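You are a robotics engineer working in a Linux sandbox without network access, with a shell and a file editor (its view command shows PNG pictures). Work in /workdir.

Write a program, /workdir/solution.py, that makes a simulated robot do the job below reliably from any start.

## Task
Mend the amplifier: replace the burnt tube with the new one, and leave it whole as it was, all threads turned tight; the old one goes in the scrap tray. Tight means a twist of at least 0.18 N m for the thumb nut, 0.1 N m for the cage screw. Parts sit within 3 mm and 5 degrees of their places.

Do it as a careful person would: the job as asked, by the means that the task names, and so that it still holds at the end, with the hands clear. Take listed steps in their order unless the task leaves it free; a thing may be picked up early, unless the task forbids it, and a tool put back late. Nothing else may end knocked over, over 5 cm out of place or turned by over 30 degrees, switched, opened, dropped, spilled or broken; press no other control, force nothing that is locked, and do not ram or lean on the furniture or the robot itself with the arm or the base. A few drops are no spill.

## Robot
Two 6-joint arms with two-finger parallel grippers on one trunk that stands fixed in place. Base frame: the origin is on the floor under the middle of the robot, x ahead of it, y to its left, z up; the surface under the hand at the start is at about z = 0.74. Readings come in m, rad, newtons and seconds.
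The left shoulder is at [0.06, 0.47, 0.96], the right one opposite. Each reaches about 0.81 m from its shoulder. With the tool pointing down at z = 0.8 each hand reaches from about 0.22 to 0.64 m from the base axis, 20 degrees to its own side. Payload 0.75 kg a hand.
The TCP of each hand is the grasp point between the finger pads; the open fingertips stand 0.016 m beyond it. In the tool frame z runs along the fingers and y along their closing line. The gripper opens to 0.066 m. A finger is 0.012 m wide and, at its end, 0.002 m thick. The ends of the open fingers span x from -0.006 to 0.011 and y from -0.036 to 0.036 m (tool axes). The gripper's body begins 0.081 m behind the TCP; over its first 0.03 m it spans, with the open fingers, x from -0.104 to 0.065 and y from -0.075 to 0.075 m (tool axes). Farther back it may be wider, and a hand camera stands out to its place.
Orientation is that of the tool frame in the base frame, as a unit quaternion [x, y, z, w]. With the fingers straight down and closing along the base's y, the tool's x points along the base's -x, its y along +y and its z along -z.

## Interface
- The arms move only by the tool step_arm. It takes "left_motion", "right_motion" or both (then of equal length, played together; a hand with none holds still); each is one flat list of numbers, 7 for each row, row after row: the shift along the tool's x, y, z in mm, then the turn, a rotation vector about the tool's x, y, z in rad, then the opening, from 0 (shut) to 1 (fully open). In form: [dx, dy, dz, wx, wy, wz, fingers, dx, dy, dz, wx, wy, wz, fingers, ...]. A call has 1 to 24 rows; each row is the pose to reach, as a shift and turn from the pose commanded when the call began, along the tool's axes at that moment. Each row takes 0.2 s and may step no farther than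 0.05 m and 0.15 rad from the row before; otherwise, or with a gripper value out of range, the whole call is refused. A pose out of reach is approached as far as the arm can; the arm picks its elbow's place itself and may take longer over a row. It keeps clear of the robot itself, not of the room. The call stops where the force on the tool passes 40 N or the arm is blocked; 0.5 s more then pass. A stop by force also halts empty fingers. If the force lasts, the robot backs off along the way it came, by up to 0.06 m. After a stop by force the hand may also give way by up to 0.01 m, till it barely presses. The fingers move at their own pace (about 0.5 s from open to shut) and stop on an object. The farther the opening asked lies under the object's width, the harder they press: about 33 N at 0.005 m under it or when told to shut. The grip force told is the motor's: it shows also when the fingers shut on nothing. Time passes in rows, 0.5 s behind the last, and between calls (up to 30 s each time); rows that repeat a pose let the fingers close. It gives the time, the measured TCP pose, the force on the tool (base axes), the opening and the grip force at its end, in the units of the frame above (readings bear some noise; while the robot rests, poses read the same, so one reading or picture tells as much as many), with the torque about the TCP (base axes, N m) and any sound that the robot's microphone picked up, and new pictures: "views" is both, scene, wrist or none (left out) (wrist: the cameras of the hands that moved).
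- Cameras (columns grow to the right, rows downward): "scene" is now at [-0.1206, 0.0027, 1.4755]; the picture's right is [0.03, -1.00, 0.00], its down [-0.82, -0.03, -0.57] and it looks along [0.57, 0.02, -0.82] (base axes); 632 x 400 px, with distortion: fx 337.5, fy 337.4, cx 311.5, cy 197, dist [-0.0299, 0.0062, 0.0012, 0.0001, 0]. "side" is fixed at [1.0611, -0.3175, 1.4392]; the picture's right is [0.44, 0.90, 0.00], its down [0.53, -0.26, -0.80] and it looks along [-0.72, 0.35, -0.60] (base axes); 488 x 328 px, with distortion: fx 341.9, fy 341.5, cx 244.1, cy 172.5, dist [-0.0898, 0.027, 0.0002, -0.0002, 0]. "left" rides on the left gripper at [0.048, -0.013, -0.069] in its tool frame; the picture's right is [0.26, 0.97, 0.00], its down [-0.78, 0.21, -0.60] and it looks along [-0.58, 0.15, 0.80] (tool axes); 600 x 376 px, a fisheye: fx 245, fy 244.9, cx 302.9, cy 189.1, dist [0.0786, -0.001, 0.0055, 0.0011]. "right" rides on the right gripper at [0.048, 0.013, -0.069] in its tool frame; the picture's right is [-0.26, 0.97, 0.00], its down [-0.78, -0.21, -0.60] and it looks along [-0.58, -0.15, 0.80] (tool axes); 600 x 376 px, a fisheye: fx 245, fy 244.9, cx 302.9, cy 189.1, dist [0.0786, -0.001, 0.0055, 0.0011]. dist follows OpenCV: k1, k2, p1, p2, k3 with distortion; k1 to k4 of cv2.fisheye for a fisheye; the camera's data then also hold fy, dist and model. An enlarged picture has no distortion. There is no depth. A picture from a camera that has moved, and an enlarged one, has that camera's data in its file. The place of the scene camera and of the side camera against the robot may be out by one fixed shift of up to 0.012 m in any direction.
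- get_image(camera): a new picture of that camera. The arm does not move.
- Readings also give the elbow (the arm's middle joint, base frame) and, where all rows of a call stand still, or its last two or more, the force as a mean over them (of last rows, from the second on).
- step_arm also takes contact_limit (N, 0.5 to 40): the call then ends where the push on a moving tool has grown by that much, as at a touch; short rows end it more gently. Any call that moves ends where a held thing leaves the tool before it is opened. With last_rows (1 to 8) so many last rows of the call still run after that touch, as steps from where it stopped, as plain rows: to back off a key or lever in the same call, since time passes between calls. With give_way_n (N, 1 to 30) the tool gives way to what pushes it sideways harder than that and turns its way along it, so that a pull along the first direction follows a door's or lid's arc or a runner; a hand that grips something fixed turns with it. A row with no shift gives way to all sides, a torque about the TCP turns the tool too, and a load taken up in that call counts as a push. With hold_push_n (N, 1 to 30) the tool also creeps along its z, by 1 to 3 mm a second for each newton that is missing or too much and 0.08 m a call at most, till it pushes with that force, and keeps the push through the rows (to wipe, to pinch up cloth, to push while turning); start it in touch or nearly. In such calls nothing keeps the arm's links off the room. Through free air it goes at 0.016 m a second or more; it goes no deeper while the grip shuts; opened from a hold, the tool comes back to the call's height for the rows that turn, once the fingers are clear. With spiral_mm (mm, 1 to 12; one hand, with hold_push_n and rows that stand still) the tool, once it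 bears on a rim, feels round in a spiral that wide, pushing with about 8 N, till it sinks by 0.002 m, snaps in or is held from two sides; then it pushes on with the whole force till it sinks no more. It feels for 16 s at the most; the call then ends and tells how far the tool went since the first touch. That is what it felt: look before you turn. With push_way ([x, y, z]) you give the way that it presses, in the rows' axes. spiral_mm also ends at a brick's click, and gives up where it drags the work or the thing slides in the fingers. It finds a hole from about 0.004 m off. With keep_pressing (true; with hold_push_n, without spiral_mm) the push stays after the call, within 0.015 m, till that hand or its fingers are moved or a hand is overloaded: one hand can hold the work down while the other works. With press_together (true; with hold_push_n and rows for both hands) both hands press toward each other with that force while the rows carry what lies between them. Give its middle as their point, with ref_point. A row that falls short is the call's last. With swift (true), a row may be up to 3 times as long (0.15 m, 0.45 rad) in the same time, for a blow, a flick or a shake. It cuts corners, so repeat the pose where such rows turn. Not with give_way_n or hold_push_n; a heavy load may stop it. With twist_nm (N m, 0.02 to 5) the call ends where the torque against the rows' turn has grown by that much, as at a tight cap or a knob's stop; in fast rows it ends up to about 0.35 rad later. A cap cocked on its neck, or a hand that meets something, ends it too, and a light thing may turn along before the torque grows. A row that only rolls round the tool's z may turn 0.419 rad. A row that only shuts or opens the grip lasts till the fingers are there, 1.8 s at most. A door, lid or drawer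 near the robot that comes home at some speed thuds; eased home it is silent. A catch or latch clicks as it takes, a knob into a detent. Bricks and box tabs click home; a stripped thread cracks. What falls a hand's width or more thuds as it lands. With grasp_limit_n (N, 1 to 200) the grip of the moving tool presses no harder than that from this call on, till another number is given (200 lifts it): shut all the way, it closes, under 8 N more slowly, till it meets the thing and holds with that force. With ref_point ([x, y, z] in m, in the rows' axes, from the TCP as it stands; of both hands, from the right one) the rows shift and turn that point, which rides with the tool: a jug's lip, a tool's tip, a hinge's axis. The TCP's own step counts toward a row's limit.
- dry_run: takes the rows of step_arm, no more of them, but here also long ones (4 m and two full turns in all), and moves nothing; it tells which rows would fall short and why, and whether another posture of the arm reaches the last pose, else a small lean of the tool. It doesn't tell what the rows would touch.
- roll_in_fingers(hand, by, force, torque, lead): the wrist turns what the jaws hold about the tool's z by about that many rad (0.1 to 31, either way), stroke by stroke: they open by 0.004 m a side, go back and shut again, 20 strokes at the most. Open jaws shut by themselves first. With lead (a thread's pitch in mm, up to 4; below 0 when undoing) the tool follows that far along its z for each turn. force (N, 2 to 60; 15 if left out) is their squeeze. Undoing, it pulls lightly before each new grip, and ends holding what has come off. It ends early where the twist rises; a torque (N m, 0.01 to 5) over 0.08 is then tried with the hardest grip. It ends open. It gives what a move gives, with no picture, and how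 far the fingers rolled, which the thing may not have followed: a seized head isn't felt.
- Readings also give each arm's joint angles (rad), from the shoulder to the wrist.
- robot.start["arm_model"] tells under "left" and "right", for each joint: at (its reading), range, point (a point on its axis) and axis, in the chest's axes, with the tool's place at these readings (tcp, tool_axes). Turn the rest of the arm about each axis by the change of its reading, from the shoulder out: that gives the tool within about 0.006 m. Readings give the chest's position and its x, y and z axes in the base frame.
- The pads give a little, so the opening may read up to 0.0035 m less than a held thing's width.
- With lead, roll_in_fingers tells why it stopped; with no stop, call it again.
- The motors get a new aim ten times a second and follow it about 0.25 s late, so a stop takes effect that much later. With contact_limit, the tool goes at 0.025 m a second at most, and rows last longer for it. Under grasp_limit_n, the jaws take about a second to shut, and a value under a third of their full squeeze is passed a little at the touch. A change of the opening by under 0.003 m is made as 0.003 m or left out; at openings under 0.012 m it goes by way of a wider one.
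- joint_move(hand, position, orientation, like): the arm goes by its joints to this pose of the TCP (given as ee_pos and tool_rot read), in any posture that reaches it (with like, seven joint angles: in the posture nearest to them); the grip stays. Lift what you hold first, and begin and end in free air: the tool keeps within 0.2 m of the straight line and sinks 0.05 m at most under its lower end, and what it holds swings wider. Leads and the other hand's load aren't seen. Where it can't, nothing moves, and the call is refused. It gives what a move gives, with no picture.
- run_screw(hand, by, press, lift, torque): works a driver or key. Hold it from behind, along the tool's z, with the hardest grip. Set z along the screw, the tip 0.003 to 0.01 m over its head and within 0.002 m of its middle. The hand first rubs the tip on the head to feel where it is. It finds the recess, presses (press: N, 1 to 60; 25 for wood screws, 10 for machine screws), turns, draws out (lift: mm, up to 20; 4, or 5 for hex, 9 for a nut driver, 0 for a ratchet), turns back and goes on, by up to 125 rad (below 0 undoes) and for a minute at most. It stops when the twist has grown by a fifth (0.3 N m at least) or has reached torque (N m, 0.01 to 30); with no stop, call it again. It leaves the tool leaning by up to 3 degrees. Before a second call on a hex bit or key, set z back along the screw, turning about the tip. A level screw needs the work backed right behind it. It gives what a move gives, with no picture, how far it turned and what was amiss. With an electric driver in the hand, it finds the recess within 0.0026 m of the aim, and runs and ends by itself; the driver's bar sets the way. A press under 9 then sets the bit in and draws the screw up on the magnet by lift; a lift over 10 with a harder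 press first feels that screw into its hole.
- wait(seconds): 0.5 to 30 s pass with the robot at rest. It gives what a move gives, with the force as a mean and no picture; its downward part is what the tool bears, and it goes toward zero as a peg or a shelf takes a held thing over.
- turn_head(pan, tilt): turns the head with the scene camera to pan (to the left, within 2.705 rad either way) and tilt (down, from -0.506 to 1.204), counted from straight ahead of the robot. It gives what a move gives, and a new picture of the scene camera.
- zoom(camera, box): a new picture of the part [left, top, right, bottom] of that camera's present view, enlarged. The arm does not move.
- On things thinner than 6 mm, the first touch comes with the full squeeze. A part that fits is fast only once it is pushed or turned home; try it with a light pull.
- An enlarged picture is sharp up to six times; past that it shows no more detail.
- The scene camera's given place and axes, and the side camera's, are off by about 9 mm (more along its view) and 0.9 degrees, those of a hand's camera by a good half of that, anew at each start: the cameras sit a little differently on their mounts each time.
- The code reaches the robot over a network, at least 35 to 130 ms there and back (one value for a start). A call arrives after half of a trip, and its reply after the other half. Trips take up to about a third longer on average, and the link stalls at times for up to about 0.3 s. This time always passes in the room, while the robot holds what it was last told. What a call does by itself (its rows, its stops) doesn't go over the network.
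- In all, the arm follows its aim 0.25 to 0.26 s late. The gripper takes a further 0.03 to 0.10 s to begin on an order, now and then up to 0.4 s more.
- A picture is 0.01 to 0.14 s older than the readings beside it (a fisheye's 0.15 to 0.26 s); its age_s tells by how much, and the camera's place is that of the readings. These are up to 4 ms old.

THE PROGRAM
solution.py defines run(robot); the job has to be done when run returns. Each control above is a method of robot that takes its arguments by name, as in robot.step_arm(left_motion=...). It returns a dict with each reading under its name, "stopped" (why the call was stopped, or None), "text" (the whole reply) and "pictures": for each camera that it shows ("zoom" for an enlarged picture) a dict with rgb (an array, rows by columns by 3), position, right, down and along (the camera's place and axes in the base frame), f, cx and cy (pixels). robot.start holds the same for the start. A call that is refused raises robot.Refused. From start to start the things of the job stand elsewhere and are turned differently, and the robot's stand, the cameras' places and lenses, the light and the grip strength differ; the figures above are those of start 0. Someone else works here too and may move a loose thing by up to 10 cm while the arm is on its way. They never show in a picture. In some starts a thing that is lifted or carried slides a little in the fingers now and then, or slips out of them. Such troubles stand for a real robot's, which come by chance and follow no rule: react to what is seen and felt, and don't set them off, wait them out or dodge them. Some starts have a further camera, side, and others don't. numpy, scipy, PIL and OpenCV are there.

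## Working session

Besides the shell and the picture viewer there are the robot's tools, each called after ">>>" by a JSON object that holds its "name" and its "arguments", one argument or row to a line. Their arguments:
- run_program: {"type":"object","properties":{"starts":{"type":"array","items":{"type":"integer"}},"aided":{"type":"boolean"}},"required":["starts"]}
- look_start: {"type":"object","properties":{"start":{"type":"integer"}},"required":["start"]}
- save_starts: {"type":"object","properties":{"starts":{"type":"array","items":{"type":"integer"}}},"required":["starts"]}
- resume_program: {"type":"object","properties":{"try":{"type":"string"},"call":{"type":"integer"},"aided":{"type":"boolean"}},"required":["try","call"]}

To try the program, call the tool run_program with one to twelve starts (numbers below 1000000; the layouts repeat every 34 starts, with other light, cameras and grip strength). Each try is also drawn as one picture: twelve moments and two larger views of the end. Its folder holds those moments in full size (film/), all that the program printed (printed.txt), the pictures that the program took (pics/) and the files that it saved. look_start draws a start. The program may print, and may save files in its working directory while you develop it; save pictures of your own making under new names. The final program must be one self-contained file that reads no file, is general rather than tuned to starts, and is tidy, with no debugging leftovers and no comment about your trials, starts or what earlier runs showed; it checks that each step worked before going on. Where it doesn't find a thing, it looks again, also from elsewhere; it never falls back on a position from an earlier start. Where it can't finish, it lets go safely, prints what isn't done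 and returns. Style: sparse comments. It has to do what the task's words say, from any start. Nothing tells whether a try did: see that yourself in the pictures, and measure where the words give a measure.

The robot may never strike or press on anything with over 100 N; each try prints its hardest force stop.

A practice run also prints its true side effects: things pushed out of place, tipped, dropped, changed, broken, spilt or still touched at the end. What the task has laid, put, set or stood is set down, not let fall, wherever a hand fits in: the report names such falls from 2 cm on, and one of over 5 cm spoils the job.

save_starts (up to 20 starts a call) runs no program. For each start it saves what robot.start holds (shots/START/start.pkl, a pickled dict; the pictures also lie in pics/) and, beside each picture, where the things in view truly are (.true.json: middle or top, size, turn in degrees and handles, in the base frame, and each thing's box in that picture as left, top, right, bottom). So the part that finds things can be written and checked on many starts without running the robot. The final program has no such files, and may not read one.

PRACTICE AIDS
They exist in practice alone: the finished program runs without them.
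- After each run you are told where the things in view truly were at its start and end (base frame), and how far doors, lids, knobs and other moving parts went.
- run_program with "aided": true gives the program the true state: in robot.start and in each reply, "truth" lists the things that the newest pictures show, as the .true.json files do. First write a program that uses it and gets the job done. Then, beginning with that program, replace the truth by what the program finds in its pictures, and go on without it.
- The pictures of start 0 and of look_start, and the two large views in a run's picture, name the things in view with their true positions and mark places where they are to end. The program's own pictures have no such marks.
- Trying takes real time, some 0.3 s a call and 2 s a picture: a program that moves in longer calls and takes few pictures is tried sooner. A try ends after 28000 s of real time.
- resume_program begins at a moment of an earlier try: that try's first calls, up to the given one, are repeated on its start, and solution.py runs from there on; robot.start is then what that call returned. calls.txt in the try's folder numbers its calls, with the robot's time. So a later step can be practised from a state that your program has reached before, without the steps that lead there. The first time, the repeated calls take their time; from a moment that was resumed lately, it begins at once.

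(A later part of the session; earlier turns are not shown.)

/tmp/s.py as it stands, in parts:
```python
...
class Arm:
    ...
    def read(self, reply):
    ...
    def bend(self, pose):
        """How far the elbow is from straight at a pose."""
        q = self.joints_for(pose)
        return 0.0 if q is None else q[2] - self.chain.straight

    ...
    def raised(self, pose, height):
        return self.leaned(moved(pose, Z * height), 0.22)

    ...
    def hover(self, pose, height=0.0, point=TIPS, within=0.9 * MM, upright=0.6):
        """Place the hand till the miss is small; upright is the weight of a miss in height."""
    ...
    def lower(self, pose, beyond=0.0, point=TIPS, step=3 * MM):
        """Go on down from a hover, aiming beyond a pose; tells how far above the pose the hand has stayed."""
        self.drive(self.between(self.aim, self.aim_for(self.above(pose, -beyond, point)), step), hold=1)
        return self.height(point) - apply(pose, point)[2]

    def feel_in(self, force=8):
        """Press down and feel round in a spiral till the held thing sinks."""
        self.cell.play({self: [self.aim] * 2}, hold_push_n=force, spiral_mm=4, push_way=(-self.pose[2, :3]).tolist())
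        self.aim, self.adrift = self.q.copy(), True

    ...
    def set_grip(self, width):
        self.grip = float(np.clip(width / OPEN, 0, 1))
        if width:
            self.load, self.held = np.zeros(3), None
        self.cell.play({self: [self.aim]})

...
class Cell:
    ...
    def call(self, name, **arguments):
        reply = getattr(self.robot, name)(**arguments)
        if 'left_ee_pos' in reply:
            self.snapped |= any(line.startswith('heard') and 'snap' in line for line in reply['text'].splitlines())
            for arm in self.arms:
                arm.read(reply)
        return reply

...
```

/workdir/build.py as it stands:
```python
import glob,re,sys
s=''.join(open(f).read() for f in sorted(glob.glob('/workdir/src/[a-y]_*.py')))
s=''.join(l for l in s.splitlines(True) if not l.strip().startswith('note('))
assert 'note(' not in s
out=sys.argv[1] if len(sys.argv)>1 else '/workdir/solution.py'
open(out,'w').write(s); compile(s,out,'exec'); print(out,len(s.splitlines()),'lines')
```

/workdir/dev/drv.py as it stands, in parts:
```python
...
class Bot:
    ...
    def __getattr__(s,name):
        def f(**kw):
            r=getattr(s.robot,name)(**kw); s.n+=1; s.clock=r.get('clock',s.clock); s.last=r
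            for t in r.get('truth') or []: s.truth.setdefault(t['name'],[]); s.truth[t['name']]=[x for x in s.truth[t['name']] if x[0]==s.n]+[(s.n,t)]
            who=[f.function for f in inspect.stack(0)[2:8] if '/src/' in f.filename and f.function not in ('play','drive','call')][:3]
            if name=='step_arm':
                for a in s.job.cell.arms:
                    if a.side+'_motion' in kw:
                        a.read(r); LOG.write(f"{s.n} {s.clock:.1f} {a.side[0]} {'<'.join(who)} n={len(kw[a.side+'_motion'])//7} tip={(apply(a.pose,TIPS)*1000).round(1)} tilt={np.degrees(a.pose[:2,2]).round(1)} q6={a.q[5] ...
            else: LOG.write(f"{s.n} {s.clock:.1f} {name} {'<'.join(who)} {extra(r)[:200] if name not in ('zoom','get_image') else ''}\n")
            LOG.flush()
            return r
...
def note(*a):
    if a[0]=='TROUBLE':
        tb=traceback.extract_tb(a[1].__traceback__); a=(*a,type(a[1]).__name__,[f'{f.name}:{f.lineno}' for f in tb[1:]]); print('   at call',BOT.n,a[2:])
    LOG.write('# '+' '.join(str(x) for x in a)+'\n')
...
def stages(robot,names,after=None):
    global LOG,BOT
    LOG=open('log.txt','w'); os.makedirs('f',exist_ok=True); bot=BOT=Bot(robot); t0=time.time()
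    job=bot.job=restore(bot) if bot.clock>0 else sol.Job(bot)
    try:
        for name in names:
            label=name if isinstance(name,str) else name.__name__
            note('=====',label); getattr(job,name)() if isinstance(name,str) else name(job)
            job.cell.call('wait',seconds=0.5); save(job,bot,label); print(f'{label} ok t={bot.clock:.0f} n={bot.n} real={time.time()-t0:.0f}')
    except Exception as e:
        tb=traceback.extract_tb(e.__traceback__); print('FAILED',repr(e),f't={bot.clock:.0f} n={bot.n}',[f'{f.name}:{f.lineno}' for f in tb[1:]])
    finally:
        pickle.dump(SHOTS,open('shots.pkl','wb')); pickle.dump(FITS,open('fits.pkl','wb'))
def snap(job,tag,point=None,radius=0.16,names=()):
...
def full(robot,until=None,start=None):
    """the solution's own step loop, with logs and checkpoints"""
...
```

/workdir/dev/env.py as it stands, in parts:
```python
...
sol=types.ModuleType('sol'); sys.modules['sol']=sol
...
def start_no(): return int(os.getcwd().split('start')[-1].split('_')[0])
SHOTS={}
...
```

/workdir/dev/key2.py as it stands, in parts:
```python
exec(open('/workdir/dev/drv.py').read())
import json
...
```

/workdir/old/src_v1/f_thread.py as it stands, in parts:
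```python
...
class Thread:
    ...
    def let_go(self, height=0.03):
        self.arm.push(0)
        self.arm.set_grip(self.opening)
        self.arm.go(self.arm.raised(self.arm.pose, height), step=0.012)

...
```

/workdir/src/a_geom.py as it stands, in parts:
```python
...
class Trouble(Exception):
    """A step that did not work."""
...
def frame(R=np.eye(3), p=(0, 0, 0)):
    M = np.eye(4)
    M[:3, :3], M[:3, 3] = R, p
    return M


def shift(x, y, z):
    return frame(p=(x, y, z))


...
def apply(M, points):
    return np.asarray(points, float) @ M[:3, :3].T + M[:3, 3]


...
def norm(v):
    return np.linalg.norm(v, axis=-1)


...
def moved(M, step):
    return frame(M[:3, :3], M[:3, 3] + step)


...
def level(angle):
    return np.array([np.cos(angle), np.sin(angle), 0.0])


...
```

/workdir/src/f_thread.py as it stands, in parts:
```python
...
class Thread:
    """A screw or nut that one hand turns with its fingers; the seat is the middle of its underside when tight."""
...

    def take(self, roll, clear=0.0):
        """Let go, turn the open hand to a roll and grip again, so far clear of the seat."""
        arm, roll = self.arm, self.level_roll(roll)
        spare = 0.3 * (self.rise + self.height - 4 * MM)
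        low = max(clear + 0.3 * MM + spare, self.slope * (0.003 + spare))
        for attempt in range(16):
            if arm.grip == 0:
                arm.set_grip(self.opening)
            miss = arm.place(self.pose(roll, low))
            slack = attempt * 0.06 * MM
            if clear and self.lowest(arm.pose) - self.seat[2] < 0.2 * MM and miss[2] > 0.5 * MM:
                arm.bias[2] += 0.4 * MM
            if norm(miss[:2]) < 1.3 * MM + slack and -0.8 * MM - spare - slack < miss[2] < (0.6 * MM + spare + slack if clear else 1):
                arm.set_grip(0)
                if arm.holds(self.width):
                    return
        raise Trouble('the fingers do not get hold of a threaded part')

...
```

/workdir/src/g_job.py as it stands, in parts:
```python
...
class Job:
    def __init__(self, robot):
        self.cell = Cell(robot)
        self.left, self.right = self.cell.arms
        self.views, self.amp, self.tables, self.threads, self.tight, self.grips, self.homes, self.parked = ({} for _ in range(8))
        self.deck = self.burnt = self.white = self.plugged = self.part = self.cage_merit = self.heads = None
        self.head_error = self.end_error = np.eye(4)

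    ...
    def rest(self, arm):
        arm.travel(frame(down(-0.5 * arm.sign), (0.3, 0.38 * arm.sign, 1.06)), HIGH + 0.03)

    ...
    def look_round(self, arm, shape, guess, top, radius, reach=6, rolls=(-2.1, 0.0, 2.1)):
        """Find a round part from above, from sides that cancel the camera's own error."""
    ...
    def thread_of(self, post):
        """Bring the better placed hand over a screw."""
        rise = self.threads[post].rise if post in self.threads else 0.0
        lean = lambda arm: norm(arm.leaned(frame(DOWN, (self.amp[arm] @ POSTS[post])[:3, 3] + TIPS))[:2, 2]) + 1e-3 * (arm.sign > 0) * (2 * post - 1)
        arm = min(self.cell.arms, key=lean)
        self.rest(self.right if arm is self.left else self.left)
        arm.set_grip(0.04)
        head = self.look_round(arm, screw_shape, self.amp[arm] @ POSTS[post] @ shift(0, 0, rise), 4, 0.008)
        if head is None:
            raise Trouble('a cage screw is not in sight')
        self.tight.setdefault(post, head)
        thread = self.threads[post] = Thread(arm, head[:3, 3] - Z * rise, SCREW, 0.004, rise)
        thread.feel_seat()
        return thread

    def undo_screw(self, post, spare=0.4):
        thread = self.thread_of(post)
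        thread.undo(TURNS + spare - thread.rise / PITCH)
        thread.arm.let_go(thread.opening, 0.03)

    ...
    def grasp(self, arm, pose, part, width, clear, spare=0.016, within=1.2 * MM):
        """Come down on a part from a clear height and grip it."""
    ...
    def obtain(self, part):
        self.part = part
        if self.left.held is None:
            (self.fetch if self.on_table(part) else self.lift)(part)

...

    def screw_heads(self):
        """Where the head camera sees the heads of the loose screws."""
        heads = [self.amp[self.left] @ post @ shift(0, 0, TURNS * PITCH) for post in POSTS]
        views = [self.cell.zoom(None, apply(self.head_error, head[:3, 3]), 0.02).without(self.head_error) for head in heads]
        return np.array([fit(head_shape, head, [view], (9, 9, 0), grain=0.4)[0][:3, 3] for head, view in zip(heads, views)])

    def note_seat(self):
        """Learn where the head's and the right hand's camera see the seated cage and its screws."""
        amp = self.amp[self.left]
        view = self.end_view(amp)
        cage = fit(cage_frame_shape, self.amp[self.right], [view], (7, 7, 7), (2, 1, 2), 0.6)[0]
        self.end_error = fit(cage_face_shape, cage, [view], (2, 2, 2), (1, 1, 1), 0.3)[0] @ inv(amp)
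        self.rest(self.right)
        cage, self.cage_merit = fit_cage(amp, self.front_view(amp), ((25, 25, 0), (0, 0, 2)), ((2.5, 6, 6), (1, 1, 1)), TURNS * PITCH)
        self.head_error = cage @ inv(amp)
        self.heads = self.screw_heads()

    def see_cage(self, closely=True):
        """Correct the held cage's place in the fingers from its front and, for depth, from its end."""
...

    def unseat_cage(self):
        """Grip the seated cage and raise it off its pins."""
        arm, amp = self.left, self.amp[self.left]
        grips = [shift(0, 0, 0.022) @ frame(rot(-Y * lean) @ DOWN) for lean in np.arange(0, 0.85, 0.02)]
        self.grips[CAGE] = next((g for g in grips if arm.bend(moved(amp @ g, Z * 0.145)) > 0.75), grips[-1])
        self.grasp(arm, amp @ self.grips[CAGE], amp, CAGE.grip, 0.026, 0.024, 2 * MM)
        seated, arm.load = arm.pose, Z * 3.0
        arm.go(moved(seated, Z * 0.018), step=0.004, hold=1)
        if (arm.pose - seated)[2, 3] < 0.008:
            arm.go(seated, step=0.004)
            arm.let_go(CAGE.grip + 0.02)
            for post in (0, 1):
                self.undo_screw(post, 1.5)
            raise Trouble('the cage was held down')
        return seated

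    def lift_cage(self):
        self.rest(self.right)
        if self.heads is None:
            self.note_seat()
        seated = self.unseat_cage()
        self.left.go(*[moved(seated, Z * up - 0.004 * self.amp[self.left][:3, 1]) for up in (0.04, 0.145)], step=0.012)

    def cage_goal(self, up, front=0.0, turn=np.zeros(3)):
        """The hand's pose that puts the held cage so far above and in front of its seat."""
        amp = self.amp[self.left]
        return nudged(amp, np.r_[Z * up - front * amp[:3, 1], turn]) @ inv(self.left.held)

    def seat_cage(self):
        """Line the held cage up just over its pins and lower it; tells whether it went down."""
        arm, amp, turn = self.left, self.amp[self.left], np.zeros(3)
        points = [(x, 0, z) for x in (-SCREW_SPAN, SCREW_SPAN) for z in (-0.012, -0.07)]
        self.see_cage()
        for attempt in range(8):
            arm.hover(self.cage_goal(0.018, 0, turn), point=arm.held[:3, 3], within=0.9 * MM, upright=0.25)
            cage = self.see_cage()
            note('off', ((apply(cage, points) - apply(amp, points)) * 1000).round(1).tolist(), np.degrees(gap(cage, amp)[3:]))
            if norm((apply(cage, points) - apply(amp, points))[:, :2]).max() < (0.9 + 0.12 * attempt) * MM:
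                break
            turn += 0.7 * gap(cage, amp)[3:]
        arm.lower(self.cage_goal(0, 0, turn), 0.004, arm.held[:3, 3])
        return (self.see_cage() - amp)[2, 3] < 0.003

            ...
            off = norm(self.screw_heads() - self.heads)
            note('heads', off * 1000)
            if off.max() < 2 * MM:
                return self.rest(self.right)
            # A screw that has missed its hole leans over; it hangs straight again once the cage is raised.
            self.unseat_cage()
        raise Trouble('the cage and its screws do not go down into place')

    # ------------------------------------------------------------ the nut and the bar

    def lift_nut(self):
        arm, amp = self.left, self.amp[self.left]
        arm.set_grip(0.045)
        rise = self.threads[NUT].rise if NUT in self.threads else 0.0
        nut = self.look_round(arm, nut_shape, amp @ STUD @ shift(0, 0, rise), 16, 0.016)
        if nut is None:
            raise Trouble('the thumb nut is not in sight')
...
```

View /workdir/v/a.png

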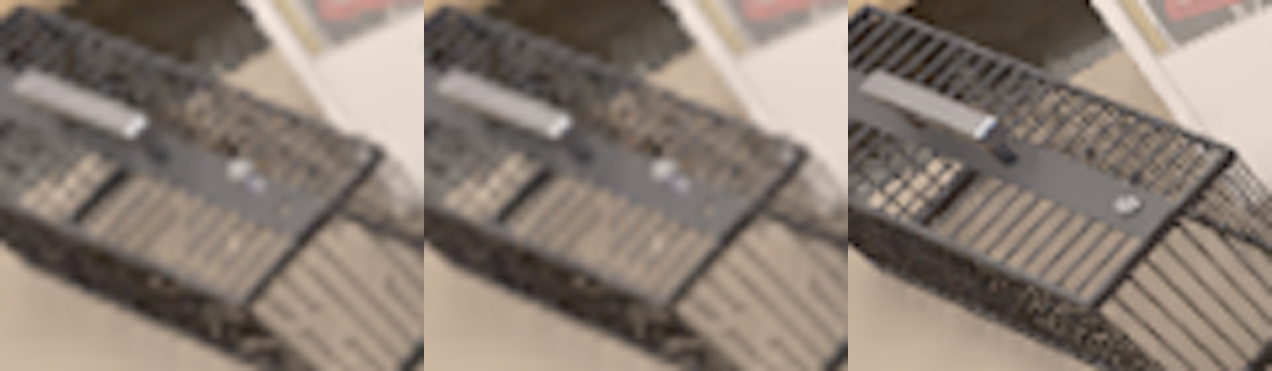

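```bash
cd /workdir; cp -r src old/src_071; python - <<'E'
import re
p='src/g_job.py'; s=open(p).read()
def sub(a,b,c=1):
    global s
    assert s.count(a)==c,(s.count(a),a); s=s.replace(a,b)
def cut(a,b):
    global s
    i=s.index(a); j=s.index(b,i); old=s[i:j]; s=s[:i]+s[j:]; return i
sub("self.part = self.cage_merit = self.heads = None","self.part = self.cage_merit = None")
cut("    def screw_heads(self):","    def note_seat(self):")
sub("see the seated cage and its screws.","see the seated cage.")
sub("        self.heads = self.screw_heads()\n","")
i=cut("    def unseat_cage(self):","    def cage_goal(")
s=s[:i]+'''    def lift_cage(self):
        arm, amp = self.left, self.amp[self.left]
        self.rest(self.right)
        if self.cage_merit is None:
            self.note_seat()
        grips = [shift(0, 0, 0.022) @ frame(rot(-Y * lean) @ DOWN) for lean in np.arange(0, 0.85, 0.02)]
        self.grips[CAGE] = next((g for g in grips if arm.bend(moved(amp @ g, Z * 0.145)) > 0.75), grips[-1])
        self.grasp(arm, amp @ self.grips[CAGE], amp, CAGE.grip, 0.026, 0.024, 2 * MM)
        seated, arm.load = arm.pose, Z * 3.0
        arm.go(moved(seated, Z * 0.018), step=0.004, hold=1)
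        rises = apply(self.see_cage(False), [post[:3, 3] for post in POSTS])[:, 2] - amp[2, 3]
        note('rises', rises * 1000)
        if rises.min() < 0.009:
            arm.go(seated, step=0.004)
            arm.let_go(CAGE.grip + 0.02)
            for post in np.flatnonzero(rises < 0.009):
                self.undo_screw(post, 1.5)
            raise Trouble('the cage was held down')
        arm.go(*[moved(seated, Z * up - 0.004 * amp[:3, 1]) for up in (0.04, 0.145)], step=0.012)

'''+s[i:]
i=cut("    def seat_cage(self):","    # ------------------------------------------------------------ the nut and the bar")
s=s[:i]+'''    def line_up_cage(self):
        """Hold the cage level, just over its pins and posts; tells the turn that the hand needs for that."""
        arm, amp, turn = self.left, self.amp[self.left], np.zeros(3)
        points = [(x, 0, z) for x in (-SCREW_SPAN, SCREW_SPAN) for z in (-0.012, -0.07)]
        self.see_cage()
        for attempt in range(8):
            arm.hover(self.cage_goal(0.018, 0, turn), point=arm.held[:3, 3], within=0.9 * MM, upright=0.25)
            cage = self.see_cage()
            off = apply(cage, points) - apply(amp, points)
            note('off', (off * 1000).round(1).tolist(), np.degrees(gap(cage, amp)[3:]))
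            if max(norm(off[:, :2]).max(), 0.6 * np.ptp(off[:, 2])) < (0.9 + 0.12 * attempt) * MM:
                break
            turn += 0.7 * gap(cage, amp)[3:]
        return turn

    def cage_on(self):
        arm = self.left
        self.rest(self.right)
        self.obtain(CAGE)
        arm.load, top = Z * 3.0, self.cage_goal(0.145, 0.005)
        arm.go(arm.raised(arm.pose, (top - arm.pose)[2, 3]), step=0.02)
        arm.go(arm.raised(moved(top, (arm.pose - top)[:3, 3] * [0.4, 0.4, 0]), 0), top, step=0.02, hold=2)
        self.see_cage(False)
        arm.bias = np.zeros(3)
        arm.go(self.cage_goal(0.145, 0.005), self.cage_goal(0.035, 0.004), step=0.012, hold=2)
        turn = self.line_up_cage()
        # A screw that has dropped into its post may catch there, so a cage that rests on its pins is not lifted again.
        for attempt in range(6):
            arm.feel_in() if attempt % 3 == 2 else arm.lower(self.cage_goal(0, 0, turn), 0.004, arm.held[:3, 3])
            if (self.see_cage() - self.amp[arm])[2, 3] < 0.003:
                arm.let_go(CAGE.grip + 0.02)
                return self.rest(self.right)
            if attempt % 3 != 1:
                arm.go(self.cage_goal(0.008), step=0.003, hold=1)
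        raise Trouble('the cage does not go down on its pins')

'''+s[i:]
i=cut("        arm.set_grip(0.04)\n        head = self.look_round(arm, screw_shape","        thread = self.threads[post] = Thread(")
s=s[:i]+'''        for attempt in range(5):
            arm.set_grip(0.04)
            head = self.look_round(arm, screw_shape, self.amp[arm] @ POSTS[post] @ shift(0, 0, rise), 4, 0.008)
            note('head', None if head is None else (head - self.tight.get(post, head))[:3, 3] * 1000)
            if head is not None and norm((head - self.tight.setdefault(post, head))[:2, 3]) < 2.2 * MM:
                break
            if rise < 0.005 or attempt == 4:
                raise Trouble('a cage screw does not stand in its hole')
            for roll in (-0.8, 0.8):
                self.threads[post].stand_up(roll + 0.6 * attempt - 0.9)
'''+s[i:]
open(p,'w').write(s)
p='src/f_thread.py'; s=open(p).read()
sub('''    def take(self, roll, clear=0.0):''','''    def stand_up(self, roll):
        """Close the fingers bit by bit round a screw that leans in its hole, which tips it in."""
        arm = self.arm
        pose = self.pose(roll, 0.0025 + 0.015 * abs(self.pose(roll, 0)[2, 1])) @ shift(-1.5 * MM, 0, 0)
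        arm.set_grip(0.036)
        arm.hover(pose, 0.012, within=1.5 * MM)
        arm.lower(pose)
        for width in np.linspace(0.028, self.width + 0.002, 5):
            arm.set_grip(width)
        arm.let_go(0.036, 0.016)

    def take(self, roll, clear=0.0):''')
open(p,'w').write(s)
E
cat > solution.py <<'E'
exec(open('/workdir/dev/drv.py').read())
def tr(job,tag):
    amp=job.amp[job.left]; r=job.cell.call('get_image',camera='scene'); T=[t for t in r.get('truth') or [] if 'cage' in t['name']]
    print(tag,[((apply(inv(amp),t['centre'])*1000).round().astype(int).tolist(),t['tilt']) for t in T]); return T
_su=sol.Thread.stand_up
def su(self,roll):
    _su(self,roll); tr(BOT.job,f'    stood {roll:.1f}')
sol.Thread.stand_up=su
_lu=sol.Job.line_up_cage; OFF=[0,0]
def lu(self):
    turn=_lu(self); arm=self.left
    arm.bias=arm.bias+self.amp[arm][:3,:2]@np.array(OFF)*MM
    arm.go(self.cage_goal(0.016,0,turn),hold=1) if 0 else None
    return turn
sol.Job.line_up_cage=lu
def cycle(job):
    rng=np.random.default_rng(start_no())
    for k in range(4):
        OFF[:]=level(rng.uniform(0,6.28))[:2]*(1.8 if k else 0)
        try:
            job.lift_cage(); job.cage_on()
        except Exception as e:
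            print('T',e); tr(job,'trouble')
            if job.left.held is not None: return
            continue
        T=tr(job,f'down {np.round(OFF,1)}')
        for post in (0,1):
            s=[t for t in T if 'screw' in t['name'] and (apply(inv(job.amp[job.left]),t['centre'])[0]>0)==post]
            if k==0 or not s or s[0]['tilt']>8:
                th=job.thread_of(post); th.arm.let_go(0.03,0.03)
def run(robot):
    full(robot,until='u1'); job=BOT.job
    try: cycle(job)
    except Exception as e: print('FAILED',repr(e),[f'{f.name}:{f.lineno}' for f in traceback.extract_tb(e.__traceback__)[1:]]); tr(job,'end')
    pickle.dump(SHOTS,open('shots.pkl','wb')); pickle.dump(FITS,open('fits.pkl','wb'))
E
python build.py /tmp/x.py
```

```text
/tmp/x.py 2124 lines
```

>>> {"name": "run_program", "arguments": {
  "starts": [306,307,308,310,317,321],
  "aided": true
}}

```text
start 306: the program ran to its end; ended at 695 s after 420 calls; force stops 0; side effects: none; picture: runs/077_start306/film.png
truly, at the start (base frame, m): tube retainer bar middle [0.409, 0.134, 0.879], turned -90.0 degrees; tube cage middle [0.409, 0.11, 0.873], turned -90.0 degrees; rectifier tube middle [0.409, 0.044, 0.838], turned -90.0 degrees; tube middle [0.409, 0.098, 0.842], turned -90.0 degrees; tube middle [0.317, -0.064, 0.755], turned 11.0 degrees; thumb nut middle [0.409, 0.134, 0.893], turned -90.0 degrees; cage screw middle [0.409, 0.218, 0.916], turned -90.0 degrees; burnt tube middle [0.409, 0.17, 0.842], turned -90.0 degrees; scrap top [0.47, -0.274, 0.744], turned -108.0 degrees; tube power amplifier middle [0.445, 0.11, 0.829], turned -90.0 degrees; cross screwdriver middle [0.497, -0.129, 0.755], turned -6.0 degrees; scrap tray middle [0.47, -0.274,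 0.756], turned -108.0 degrees
truly, at the end (base frame, m): tube retainer bar middle [0.409, 0.134, 0.879], turned -90.0 degrees; tube cage middle [0.408, 0.11, 0.873], turned -90.0 degrees; rectifier tube middle [0.409, 0.044, 0.838], turned -90.0 degrees; tube middle [0.409, 0.098, 0.842], turned -90.0 degrees; tube middle [0.317, -0.064, 0.755], turned 11.0 degrees; thumb nut middle [0.409, 0.134, 0.893], turned -90.0 degrees; cage screw middle [0.411, 0.22, 0.922], turned 54.0 degrees; burnt tube middle [0.409, 0.17, 0.842], turned -90.0 degrees; scrap top [0.47, -0.274, 0.744], turned -108.0 degrees; tube power amplifier middle [0.445, 0.11, 0.829], turned -90.0 degrees; leaflet middle [0.702, 0.244, 0.873], turned -76.0 degrees; scrap tray middle [0.47, -0.274, 0.756], turned -108.0 degrees; cross screwdriver middle [0.497, -0.129, 0.755], turned -6.0 degrees; medium diffuser block middle [0.58, -0.535, 0.778], turned 95.0 degrees
['u1@151'] t=307 n=151 real=346 cpu=19
down [0. 0.] [([0, 1, -47], 0), ([-108, 1, 2], 0), ([108, 0, 2], 0)]
down [-0.6  1.7] [([-1, 1, -47], 0), ([-108, 1, 2], 0), ([108, 0, 2], 0)]
down [1.1 1.4] [([0, 1, -47], 0), ([-108, 1, 2], 0), ([105, -2, 3], 60)]
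    stood -1.7 [([-1, 1, -47], 0), ([-108, 1, 2], 0), ([108, 0, 2], 0)]
    stood -0.1 [([0, 1, -47], 0), ([-108, 1, 2], 0), ([108, 0, 2], 0)]
down [ 1.1 -1.4] [([0, 1, -47], 0), ([-110, 3, 2], 58), ([108, 0, 2], 0)]

start 307: the program ran to its end; ended at 678 s after 380 calls; force stops 0; side effects: none; picture: runs/077_start307/film.png
truly, at the start (base frame, m): tube retainer bar middle [0.359, -0.016, 0.879], turned -90.0 degrees; tube cage middle [0.359, -0.04, 0.873], turned -90.0 degrees; rectifier tube middle [0.359, -0.106, 0.838], turned -90.0 degrees; tube middle [0.359, -0.052, 0.842], turned -90.0 degrees; tube middle [0.321, -0.388, 0.755], turned -48.0 degrees; thumb nut middle [0.359, -0.016, 0.893], turned -90.0 degrees; cage screw middle [0.359, 0.068, 0.916], turned -90.0 degrees; cage screw middle [0.359, -0.148, 0.916], turned -90.0 degrees; burnt tube middle [0.359, 0.02, 0.842], turned -90.0 degrees; scrap top [0.442, -0.354, 0.744], turned -88.0 degrees; tube power amplifier middle [0.395, -0.04, 0.829], turned -90.0 degrees; cross screwdriver middle [0.432, -0.232, 0.755], turned 10.0 degrees; scrap tray middle [0.442, -0.354, 0.756], turned -88.0 degrees; leaflet middle [0.673, 0.041, 0.873], turned -99.0 degrees
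truly, at the end (base frame, m): tube retainer bar middle [0.359, -0.016, 0.879], turned -90.0 degrees; tube cage middle [0.359, -0.04, 0.873], turned -90.0 degrees; rectifier tube middle [0.359, -0.106, 0.838], turned -90.0 degrees; tube middle [0.359, -0.052, 0.842], turned -90.0 degrees; tube middle [0.321, -0.388, 0.755], turned -48.0 degrees; thumb nut middle [0.359, -0.016, 0.893], turned -90.0 degrees; cage screw middle [0.359, 0.068, 0.922], turned 48.0 degrees; burnt tube middle [0.359, 0.02, 0.842], turned -90.0 degrees; scrap top [0.442, -0.354, 0.744], turned -88.0 degrees; tube power amplifier middle [0.395, -0.04, 0.829], turned -90.0 degrees; leaflet middle [0.673, 0.041, 0.873], turned -99.0 degrees; scrap tray middle [0.442, -0.354, 0.756], turned -88.0 degrees; cross screwdriver middle [0.432, -0.232, 0.755], turned 10.0 degrees
['u1@133'] t=283 n=133 real=312 cpu=19
down [-0. -0.] [([0, -1, -46], 0), ([-109, -1, 3], 0), ([107, -1, 3], 0)]
T the cage was held down
trouble [([-1, -1, -46], 0), ([-109, -1, 3], 0), ([107, -1, 3], 0)]
down [-1.  -1.5] [([-1, -1, -46], 0), ([-109, -1, 3], 0), ([109, -4, 3], 58)]
    stood -1.7 [([-1, -1, -46], 0), ([-109, -1, 3], 0), ([106, -3, 4], 30)]
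    stood -0.1 [([-1, -1, -46], 0), ([-109, -1, 3], 0), ([108, -2, 3], 20)]
    stood -1.1 [([-1, -1, -46], 0), ([-109, -1, 3], 0), ([109, -1, 3], 18)]
    stood 0.5 [([-1, -1, -46], 0), ([-109, -1, 3], 0), ([107, -1, 3], 0)]
T the cage was held down
trouble [([-1, -1, -46], 0), ([-109, -1, 3], 0), ([104, -4, 3], 58)]

start 308: the program ran to its end; ended at 857 s after 518 calls; force stops 1, the hardest at 40 N; side effects: none; picture: runs/077_start308/film.png
truly, at the start (base frame, m): tube retainer bar middle [0.409, 0.034, 0.879], turned -90.0 degrees; tube cage middle [0.409, 0.01, 0.873], turned -90.0 degrees; rectifier tube middle [0.409, -0.056, 0.838], turned -90.0 degrees; tube middle [0.409, -0.002, 0.842], turned -90.0 degrees; tube middle [0.358, -0.345, 0.755], turned 163.0 degrees; thumb nut middle [0.409, 0.034, 0.893], turned -90.0 degrees; cage screw middle [0.409, 0.118, 0.916], turned -90.0 degrees; cage screw middle [0.409, -0.098, 0.916], turned -90.0 degrees; burnt tube middle [0.409, 0.07, 0.842], turned -90.0 degrees; scrap top [0.49, -0.359, 0.744], turned -90.0 degrees; tube power amplifier middle [0.445, 0.01, 0.829], turned -90.0 degrees; scrap tray middle [0.49, -0.359, 0.756], turned -90.0 degrees; cross screwdriver middle [0.551, -0.192, 0.755], turned 0.0 degrees
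truly, at the end (base frame, m): tube retainer bar middle [0.409, 0.034, 0.879], turned -90.0 degrees; tube cage middle [0.409, 0.01, 0.873], turned -90.0 degrees; rectifier tube middle [0.409, -0.056, 0.838], turned -90.0 degrees; tube middle [0.409, -0.002, 0.842], turned -90.0 degrees; tube middle [0.358, -0.345, 0.755], turned 163.0 degrees; thumb nut middle [0.409, 0.034, 0.893], turned -90.0 degrees; cage screw middle [0.409, 0.118, 0.922], turned 47.0 degrees; cage screw middle [0.409, -0.098, 0.922], turned 28.0 degrees; burnt tube middle [0.409, 0.07, 0.842], turned -90.0 degrees; scrap top [0.49, -0.359, 0.744], turned -90.0 degrees; tube power amplifier middle [0.445, 0.01, 0.829], turned -90.0 degrees; cross screwdriver middle [0.551, -0.192, 0.755], turned 0.0 degrees; scrap tray middle [0.49, -0.359, 0.756], turned -90.0 degrees; leaflet middle [0.684, 0.09, 0.873], turned -83.0 degrees
['u1@142'] t=297 n=142 real=320 cpu=19
down [-0. -0.] [([-5, -1, -46], 0), ([-113, -2, 3], 0), ([103, 0, 3], 0)]
down [-1.7 -0.5] [([-5, -1, -46], 0), ([-113, -2, 3], 0), ([105, 3, 3], 37)]
down [ 1.  -1.5] [([-4, -1, -46], 0), ([-113, -2, 3], 0), ([107, 3, 4], 61)]
    stood -1.7 [([-4, -1, -46], 0), ([-113, -2, 3], 0), ([106, 3, 3], 57)]
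    stood -0.1 [([-5, -1, -46], 0), ([-113, -2, 3], 0), ([106, 1, 4], 45)]
    stood -1.1 [([-5, -1, -46], 0), ([-113, -2, 3], 0), ([106, 2, 4], 49)]
    stood 0.5 [([-5, -1, -46], 0), ([-113, -2, 3], 0), ([107, 3, 4], 60)]
    stood -0.5 [([-5, -1, -46], 0), ([-113, -2, 3], 0), ([106, -1, 4], 39)]
    stood 1.1 [([-5, -1, -46], 0), ([-113, -2, 3], 0), ([105, 0, 3], 19)]
    stood 0.1 [([-5, -1, -46], 0), ([-113, -2, 3], 0), ([103, 0, 3], 0)]
    stood 1.7 [([-5, -1, -46], 0), ([-113, -2, 3], 0), ([103, 0, 3], 0)]
T the cage was held down
trouble [([-5, -1, -46], 0), ([-113, -2, 3], 0), ([103, 0, 3], 0)]

start 310: the program ran to its end; ended at 1111 s after 802 calls; force stops 0; side effects: none; picture: runs/077_start310/film.png
truly, at the start (base frame, m): tube retainer bar middle [0.336, 0.172, 0.879], turned -45.0 degrees; tube cage middle [0.353, 0.155, 0.873], turned -45.0 degrees; rectifier tube middle [0.4, 0.108, 0.838], turned -45.0 degrees; tube middle [0.361, 0.146, 0.842], turned -45.0 degrees; tube middle [0.339, 0.005, 0.755], turned 88.0 degrees; thumb nut middle [0.336, 0.172, 0.893], turned -45.0 degrees; cage screw middle [0.276, 0.231, 0.916], turned -45.0 degrees; cage screw middle [0.429, 0.078, 0.916], turned -45.0 degrees; burnt tube middle [0.31, 0.197, 0.842], turned -45.0 degrees; scrap top [0.609, -0.059, 0.744], turned -55.0 degrees; tube power amplifier middle [0.378, 0.18, 0.829], turned -45.0 degrees; leaflet middle [0.655, 0.282, 0.873], turned -35.0 degrees; cross screwdriver middle [0.525, 0.034, 0.755], turned 48.0 degrees; scrap tray middle [0.609, -0.059, 0.756], turned -55.0 degrees
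truly, at the end (base frame, m): tube retainer bar middle [0.336, 0.172, 0.879], turned -45.0 degrees; tube cage middle [0.352, 0.155, 0.873], turned -45.0 degrees; rectifier tube middle [0.399, 0.108, 0.838], turned -45.0 degrees; tube middle [0.361, 0.146, 0.842], turned -45.0 degrees; tube middle [0.339, 0.005, 0.755], turned 88.0 degrees; thumb nut middle [0.336, 0.172, 0.893], turned -45.0 degrees; cage screw middle [0.275, 0.225, 0.923], turned 118.0 degrees; cage screw middle [0.417, 0.119, 0.922], turned 113.0 degrees; burnt tube middle [0.31, 0.197, 0.842], turned -45.0 degrees; scrap top [0.609, -0.059, 0.744], turned -55.0 degrees; tube power amplifier middle [0.378, 0.18, 0.829], turned -45.0 degrees; cross screwdriver middle [0.525, 0.034, 0.755], turned 48.0 degrees; scrap tray middle [0.609, -0.059, 0.756], turned -55.0 degrees; leaflet middle [0.655, 0.282, 0.873], turned -35.0 degrees
['u1@138'] t=272 n=138 real=319 cpu=18
down [-0. -0.] [([2, 5, -43], 0), ([-106, 5, 6], 0), ([110, 3, 6], 0)]
down [ 1.7 -0.5] [([3, 4, -43], 0), ([-109, 5, 7], 46), ([105, 5, 7], 65)]
    stood -1.7 [([3, 4, -43], 0), ([-108, 2, 7], 54), ([106, 5, 7], 63)]
    stood -0.1 [([3, 4, -43], 0), ([-110, 9, 7], 63), ([106, 5, 7], 63)]
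    stood -1.1 [([3, 4, -43], 0), ([-108, 9, 7], 63), ([106, 5, 7], 63)]
    stood 0.5 [([3, 4, -43], 0), ([-105, 7, 8], 76), ([106, 5, 7], 63)]
    stood -0.5 [([3, 4, -43], 0), ([-108, 4, 8], 76), ([106, 5, 7], 63)]
    stood 1.1 [([3, 4, -43], 0), ([-109, 3, 8], 76), ([106, 5, 7], 63)]
    stood 0.1 [([3, 4, -43], 0), ([-109, 6, 8], 75), ([106, 5, 7], 63)]
    stood 1.7 [([3, 4, -43], 0), ([-106, 5, 8], 76), ([106, 5, 7], 63)]
    stood -1.7 [([2, 5, -43], 0), ([-103, 5, 8], 78), ([109, 5, 8], 76)]
    stood -0.1 [([3, 4, -43], 0), ([-103, 5, 8], 79), ([109, 5, 8], 76)]
    stood -1.1 [([3, 4, -43], 0), ([-103, 5, 8], 79), ([107, 6, 8], 75)]
    stood 0.5 [([2, 5, -43], 0), ([-103, 5, 8], 79), ([108, 5, 8], 76)]
down [-0.9 -1.6] [([3, 4, -43], 0), ([-100, 3, 7], 82), ([122, 11, 7], 86)]
    stood -1.7 [([3, 4, -43], 0), ([-105, 5, 8], 76), ([122, 11, 7], 86)]
    stood -0.1 [([3, 4, -43], 0), ([-106, 3, 8], 76), ([122, 11, 7], 86)]
    stood -1.1 [([3, 4, -43], 0), ([-103, -1, 7], 82), ([122, 11, 7], 86)]
    stood 0.5 [([3, 4, -43], 0), ([-106, 6, 8], 76), ([121, 10, 7], 86)]
    stood -1.7 [([1, 4, -43], 0), ([-105, 2, 8], 78), ([114, 14, 7], 86)]
    stood -0.1 [([1, 4, -43], 0), ([-104, 1, 8], 80), ([115, 11, 7], 86)]
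down [-0.7 -1.6] [([3, 4, -43], 0), ([-102, 1, 7], 81), ([114, 12, 7], 85)]
    stood -1.7 [([3, 4, -43], 0), ([-104, 0, 7], 81), ([114, 12, 7], 85)]
    stood -0.1 [([2, 5, -43], 0), ([-103, 0, 7], 81), ([114, 12, 7], 85)]
    stood -1.7 [([3, 4, -43], 0), ([-102, 1, 7], 82), ([114, 12, 7], 84)]
    stood -0.1 [([3, 4, -43], 0), ([-103, 0, 7], 82), ([114, 11, 7], 86)]
    stood -1.1 [([2, 5, -43], 0), ([-103, 0, 7], 82), ([110, 12, 7], 84)]
    stood 0.5 [([3, 4, -43], 0), ([-103, 0, 7], 82), ([113, 10, 7], 84)]
    stood -0.5 [([1, 4, -43], 0), ([-103, 0, 7], 82), ([73, 24, 6], 76)]
    stood 1.1 [([1, 4, -43], 0), ([-103, 0, 7], 82), ([73, 24, 6], 76)]

start 317: the program ran to its end; ended at 1011 s after 619 calls; force stops 0; side effects: pa screw1 is still touched; picture: runs/077_start317/film.png
truly, at the start (base frame, m): tube retainer bar middle [0.409, -0.016, 0.879], turned -90.0 degrees; tube cage middle [0.409, -0.04, 0.873], turned -90.0 degrees; rectifier tube middle [0.409, -0.106, 0.838], turned -90.0 degrees; tube middle [0.409, -0.052, 0.842], turned -90.0 degrees; tube middle [0.284, -0.078, 0.755], turned 104.0 degrees; thumb nut middle [0.409, -0.016, 0.893], turned -90.0 degrees; cage screw middle [0.409, 0.068, 0.916], turned -90.0 degrees; cage screw middle [0.409, -0.148, 0.916], turned -90.0 degrees; burnt tube middle [0.409, 0.02, 0.842], turned -90.0 degrees; scrap top [0.414, -0.411, 0.744], turned -58.0 degrees; tube power amplifier middle [0.445, -0.04, 0.829], turned -90.0 degrees; cross screwdriver middle [0.46, -0.255, 0.755], turned 0.0 degrees; scrap tray middle [0.414, -0.411, 0.756], turned -58.0 degrees
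truly, at the end (base frame, m): tube retainer bar middle [0.409, -0.016, 0.879], turned -90.0 degrees; tube cage middle [0.408, -0.04, 0.873], turned -90.0 degrees; rectifier tube middle [0.409, -0.106, 0.838], turned -90.0 degrees; tube middle [0.409, -0.052, 0.842], turned -90.0 degrees; tube middle [0.284, -0.078, 0.755], turned 104.0 degrees; thumb nut middle [0.409, -0.016, 0.893], turned -90.0 degrees; cage screw middle [0.409, 0.068, 0.922], turned 37.0 degrees; cage screw middle [0.406, -0.152, 0.923], turned 53.0 degrees; burnt tube middle [0.409, 0.02, 0.842], turned -90.0 degrees; scrap top [0.414, -0.411, 0.744], turned -58.0 degrees; tube power amplifier middle [0.445, -0.04, 0.829], turned -90.0 degrees; cross screwdriver middle [0.46, -0.255, 0.755], turned 0.0 degrees; scrap tray middle [0.414, -0.411, 0.756], turned -58.0 degrees; leaflet middle [0.704, -0.029, 0.873], turned -82.0 degrees
['u1@165'] t=336 n=165 real=358 cpu=19
down [ 0. -0.] [([2, 0, -46], 0), ([-106, 0, 3], 0), ([110, 0, 3], 0)]
down [0.5 1.7] [([2, 0, -46], 0), ([-109, -3, 3], 47), ([107, -3, 4], 58)]
    stood -1.7 [([2, 0, -46], 0), ([-105, -2, 3], 25), ([107, -3, 4], 58)]
    stood -0.1 [([2, 0, -46], 0), ([-106, 0, 3], 0), ([107, -3, 4], 58)]
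    stood -1.7 [([2, 0, -46], 0), ([-106, 0, 3], 0), ([107, -3, 3], 58)]
    stood -0.1 [([2, 0, -46], 0), ([-106, 0, 3], 0), ([108, -2, 3], 58)]
    stood -1.7 [([2, 0, -46], 0), ([-108, 2, 3], 27), ([106, -3, 4], 59)]
    stood -0.1 [([2, 0, -46], 0), ([-106, 0, 3], 0), ([114, -3, 4], 59)]
T the cage was held down
trouble [([2, 0, -46], 0), ([-106, 0, 3], 0), ([113, -3, 4], 59)]
    stood -1.7 [([2, 0, -46], 0), ([-106, 0, 3], 0), ([108, -4, 4], 61)]
    stood -0.1 [([2, 0, -46], 0), ([-106, 0, 3], 0), ([108, -3, 3], 59)]
    stood -1.1 [([2, 0, -46], 0), ([-106, 0, 3], 0), ([107, -2, 3], 58)]
    stood 0.5 [([2, 0, -46], 0), ([-106, 0, 3], 0), ([112, -2, 3], 58)]
T the fingers do not get hold of a threaded part
trouble [([2, -1, -46], 0), ([-106, 0, 3], 0), ([114, -3, 4], 62)]

start 321: the program ran to its end; ended at 432 s after 241 calls; force stops 1, the hardest at 40 N; side effects: pa cage is still touched; picture: runs/077_start321/film.png
truly, at the start (base frame, m): tube retainer bar middle [0.459, 0.134, 0.879], turned -90.0 degrees; tube cage middle [0.459, 0.11, 0.873], turned -90.0 degrees; rectifier tube middle [0.459, 0.044, 0.838], turned -90.0 degrees; tube middle [0.459, 0.098, 0.842], turned -90.0 degrees; tube middle [0.34, -0.2, 0.789], turned -90.0 degrees; thumb nut middle [0.459, 0.134, 0.893], turned -90.0 degrees; cage screw middle [0.459, 0.218, 0.916], turned -90.0 degrees; burnt tube middle [0.459, 0.17, 0.842], turned -90.0 degrees; scrap top [0.524, -0.257, 0.744], turned -147.0 degrees; tube power amplifier middle [0.495, 0.11, 0.829], turned -90.0 degrees; cross screwdriver middle [0.516, -0.078, 0.755], turned -6.0 degrees
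truly, at the end (base frame, m): tube retainer bar middle [0.456, 0.131, 0.879], turned -89.0 degrees; tube cage middle [0.464, 0.098, 0.878], turned -89.0 degrees; rectifier tube middle [0.458, 0.041, 0.838], turned -89.0 degrees; tube middle [0.457, 0.095, 0.842], turned -89.0 degrees; tube middle [0.34, -0.2, 0.789], turned -90.0 degrees; thumb nut middle [0.456, 0.131, 0.893], turned -88.0 degrees; cage screw middle [0.459, 0.207, 0.92], turned 51.0 degrees; cage screw middle [0.463, -0.01, 0.921], turned -18.0 degrees; burnt tube middle [0.455, 0.167, 0.842], turned -89.0 degrees; scrap top [0.524, -0.257, 0.744], turned -147.0 degrees; tube power amplifier middle [0.492, 0.108, 0.829], turned -89.0 degrees; cross screwdriver middle [0.516, -0.078, 0.755], turned -6.0 degrees; scrap tray middle [0.524, -0.257, 0.756], turned -147.0 degrees; leaflet middle [0.753, 0.018, 0.873], turned -96.0 degrees
['u1@163'] t=314 n=163 real=371 cpu=19
T stopped in row 8 (left hand): the force on the tool passed its limit at 40 N (the readings are from after the stop)
trouble [([13, 8, -42], 3), ([-96, 3, 0], 3), ([121, 7, 1], 3)]
```

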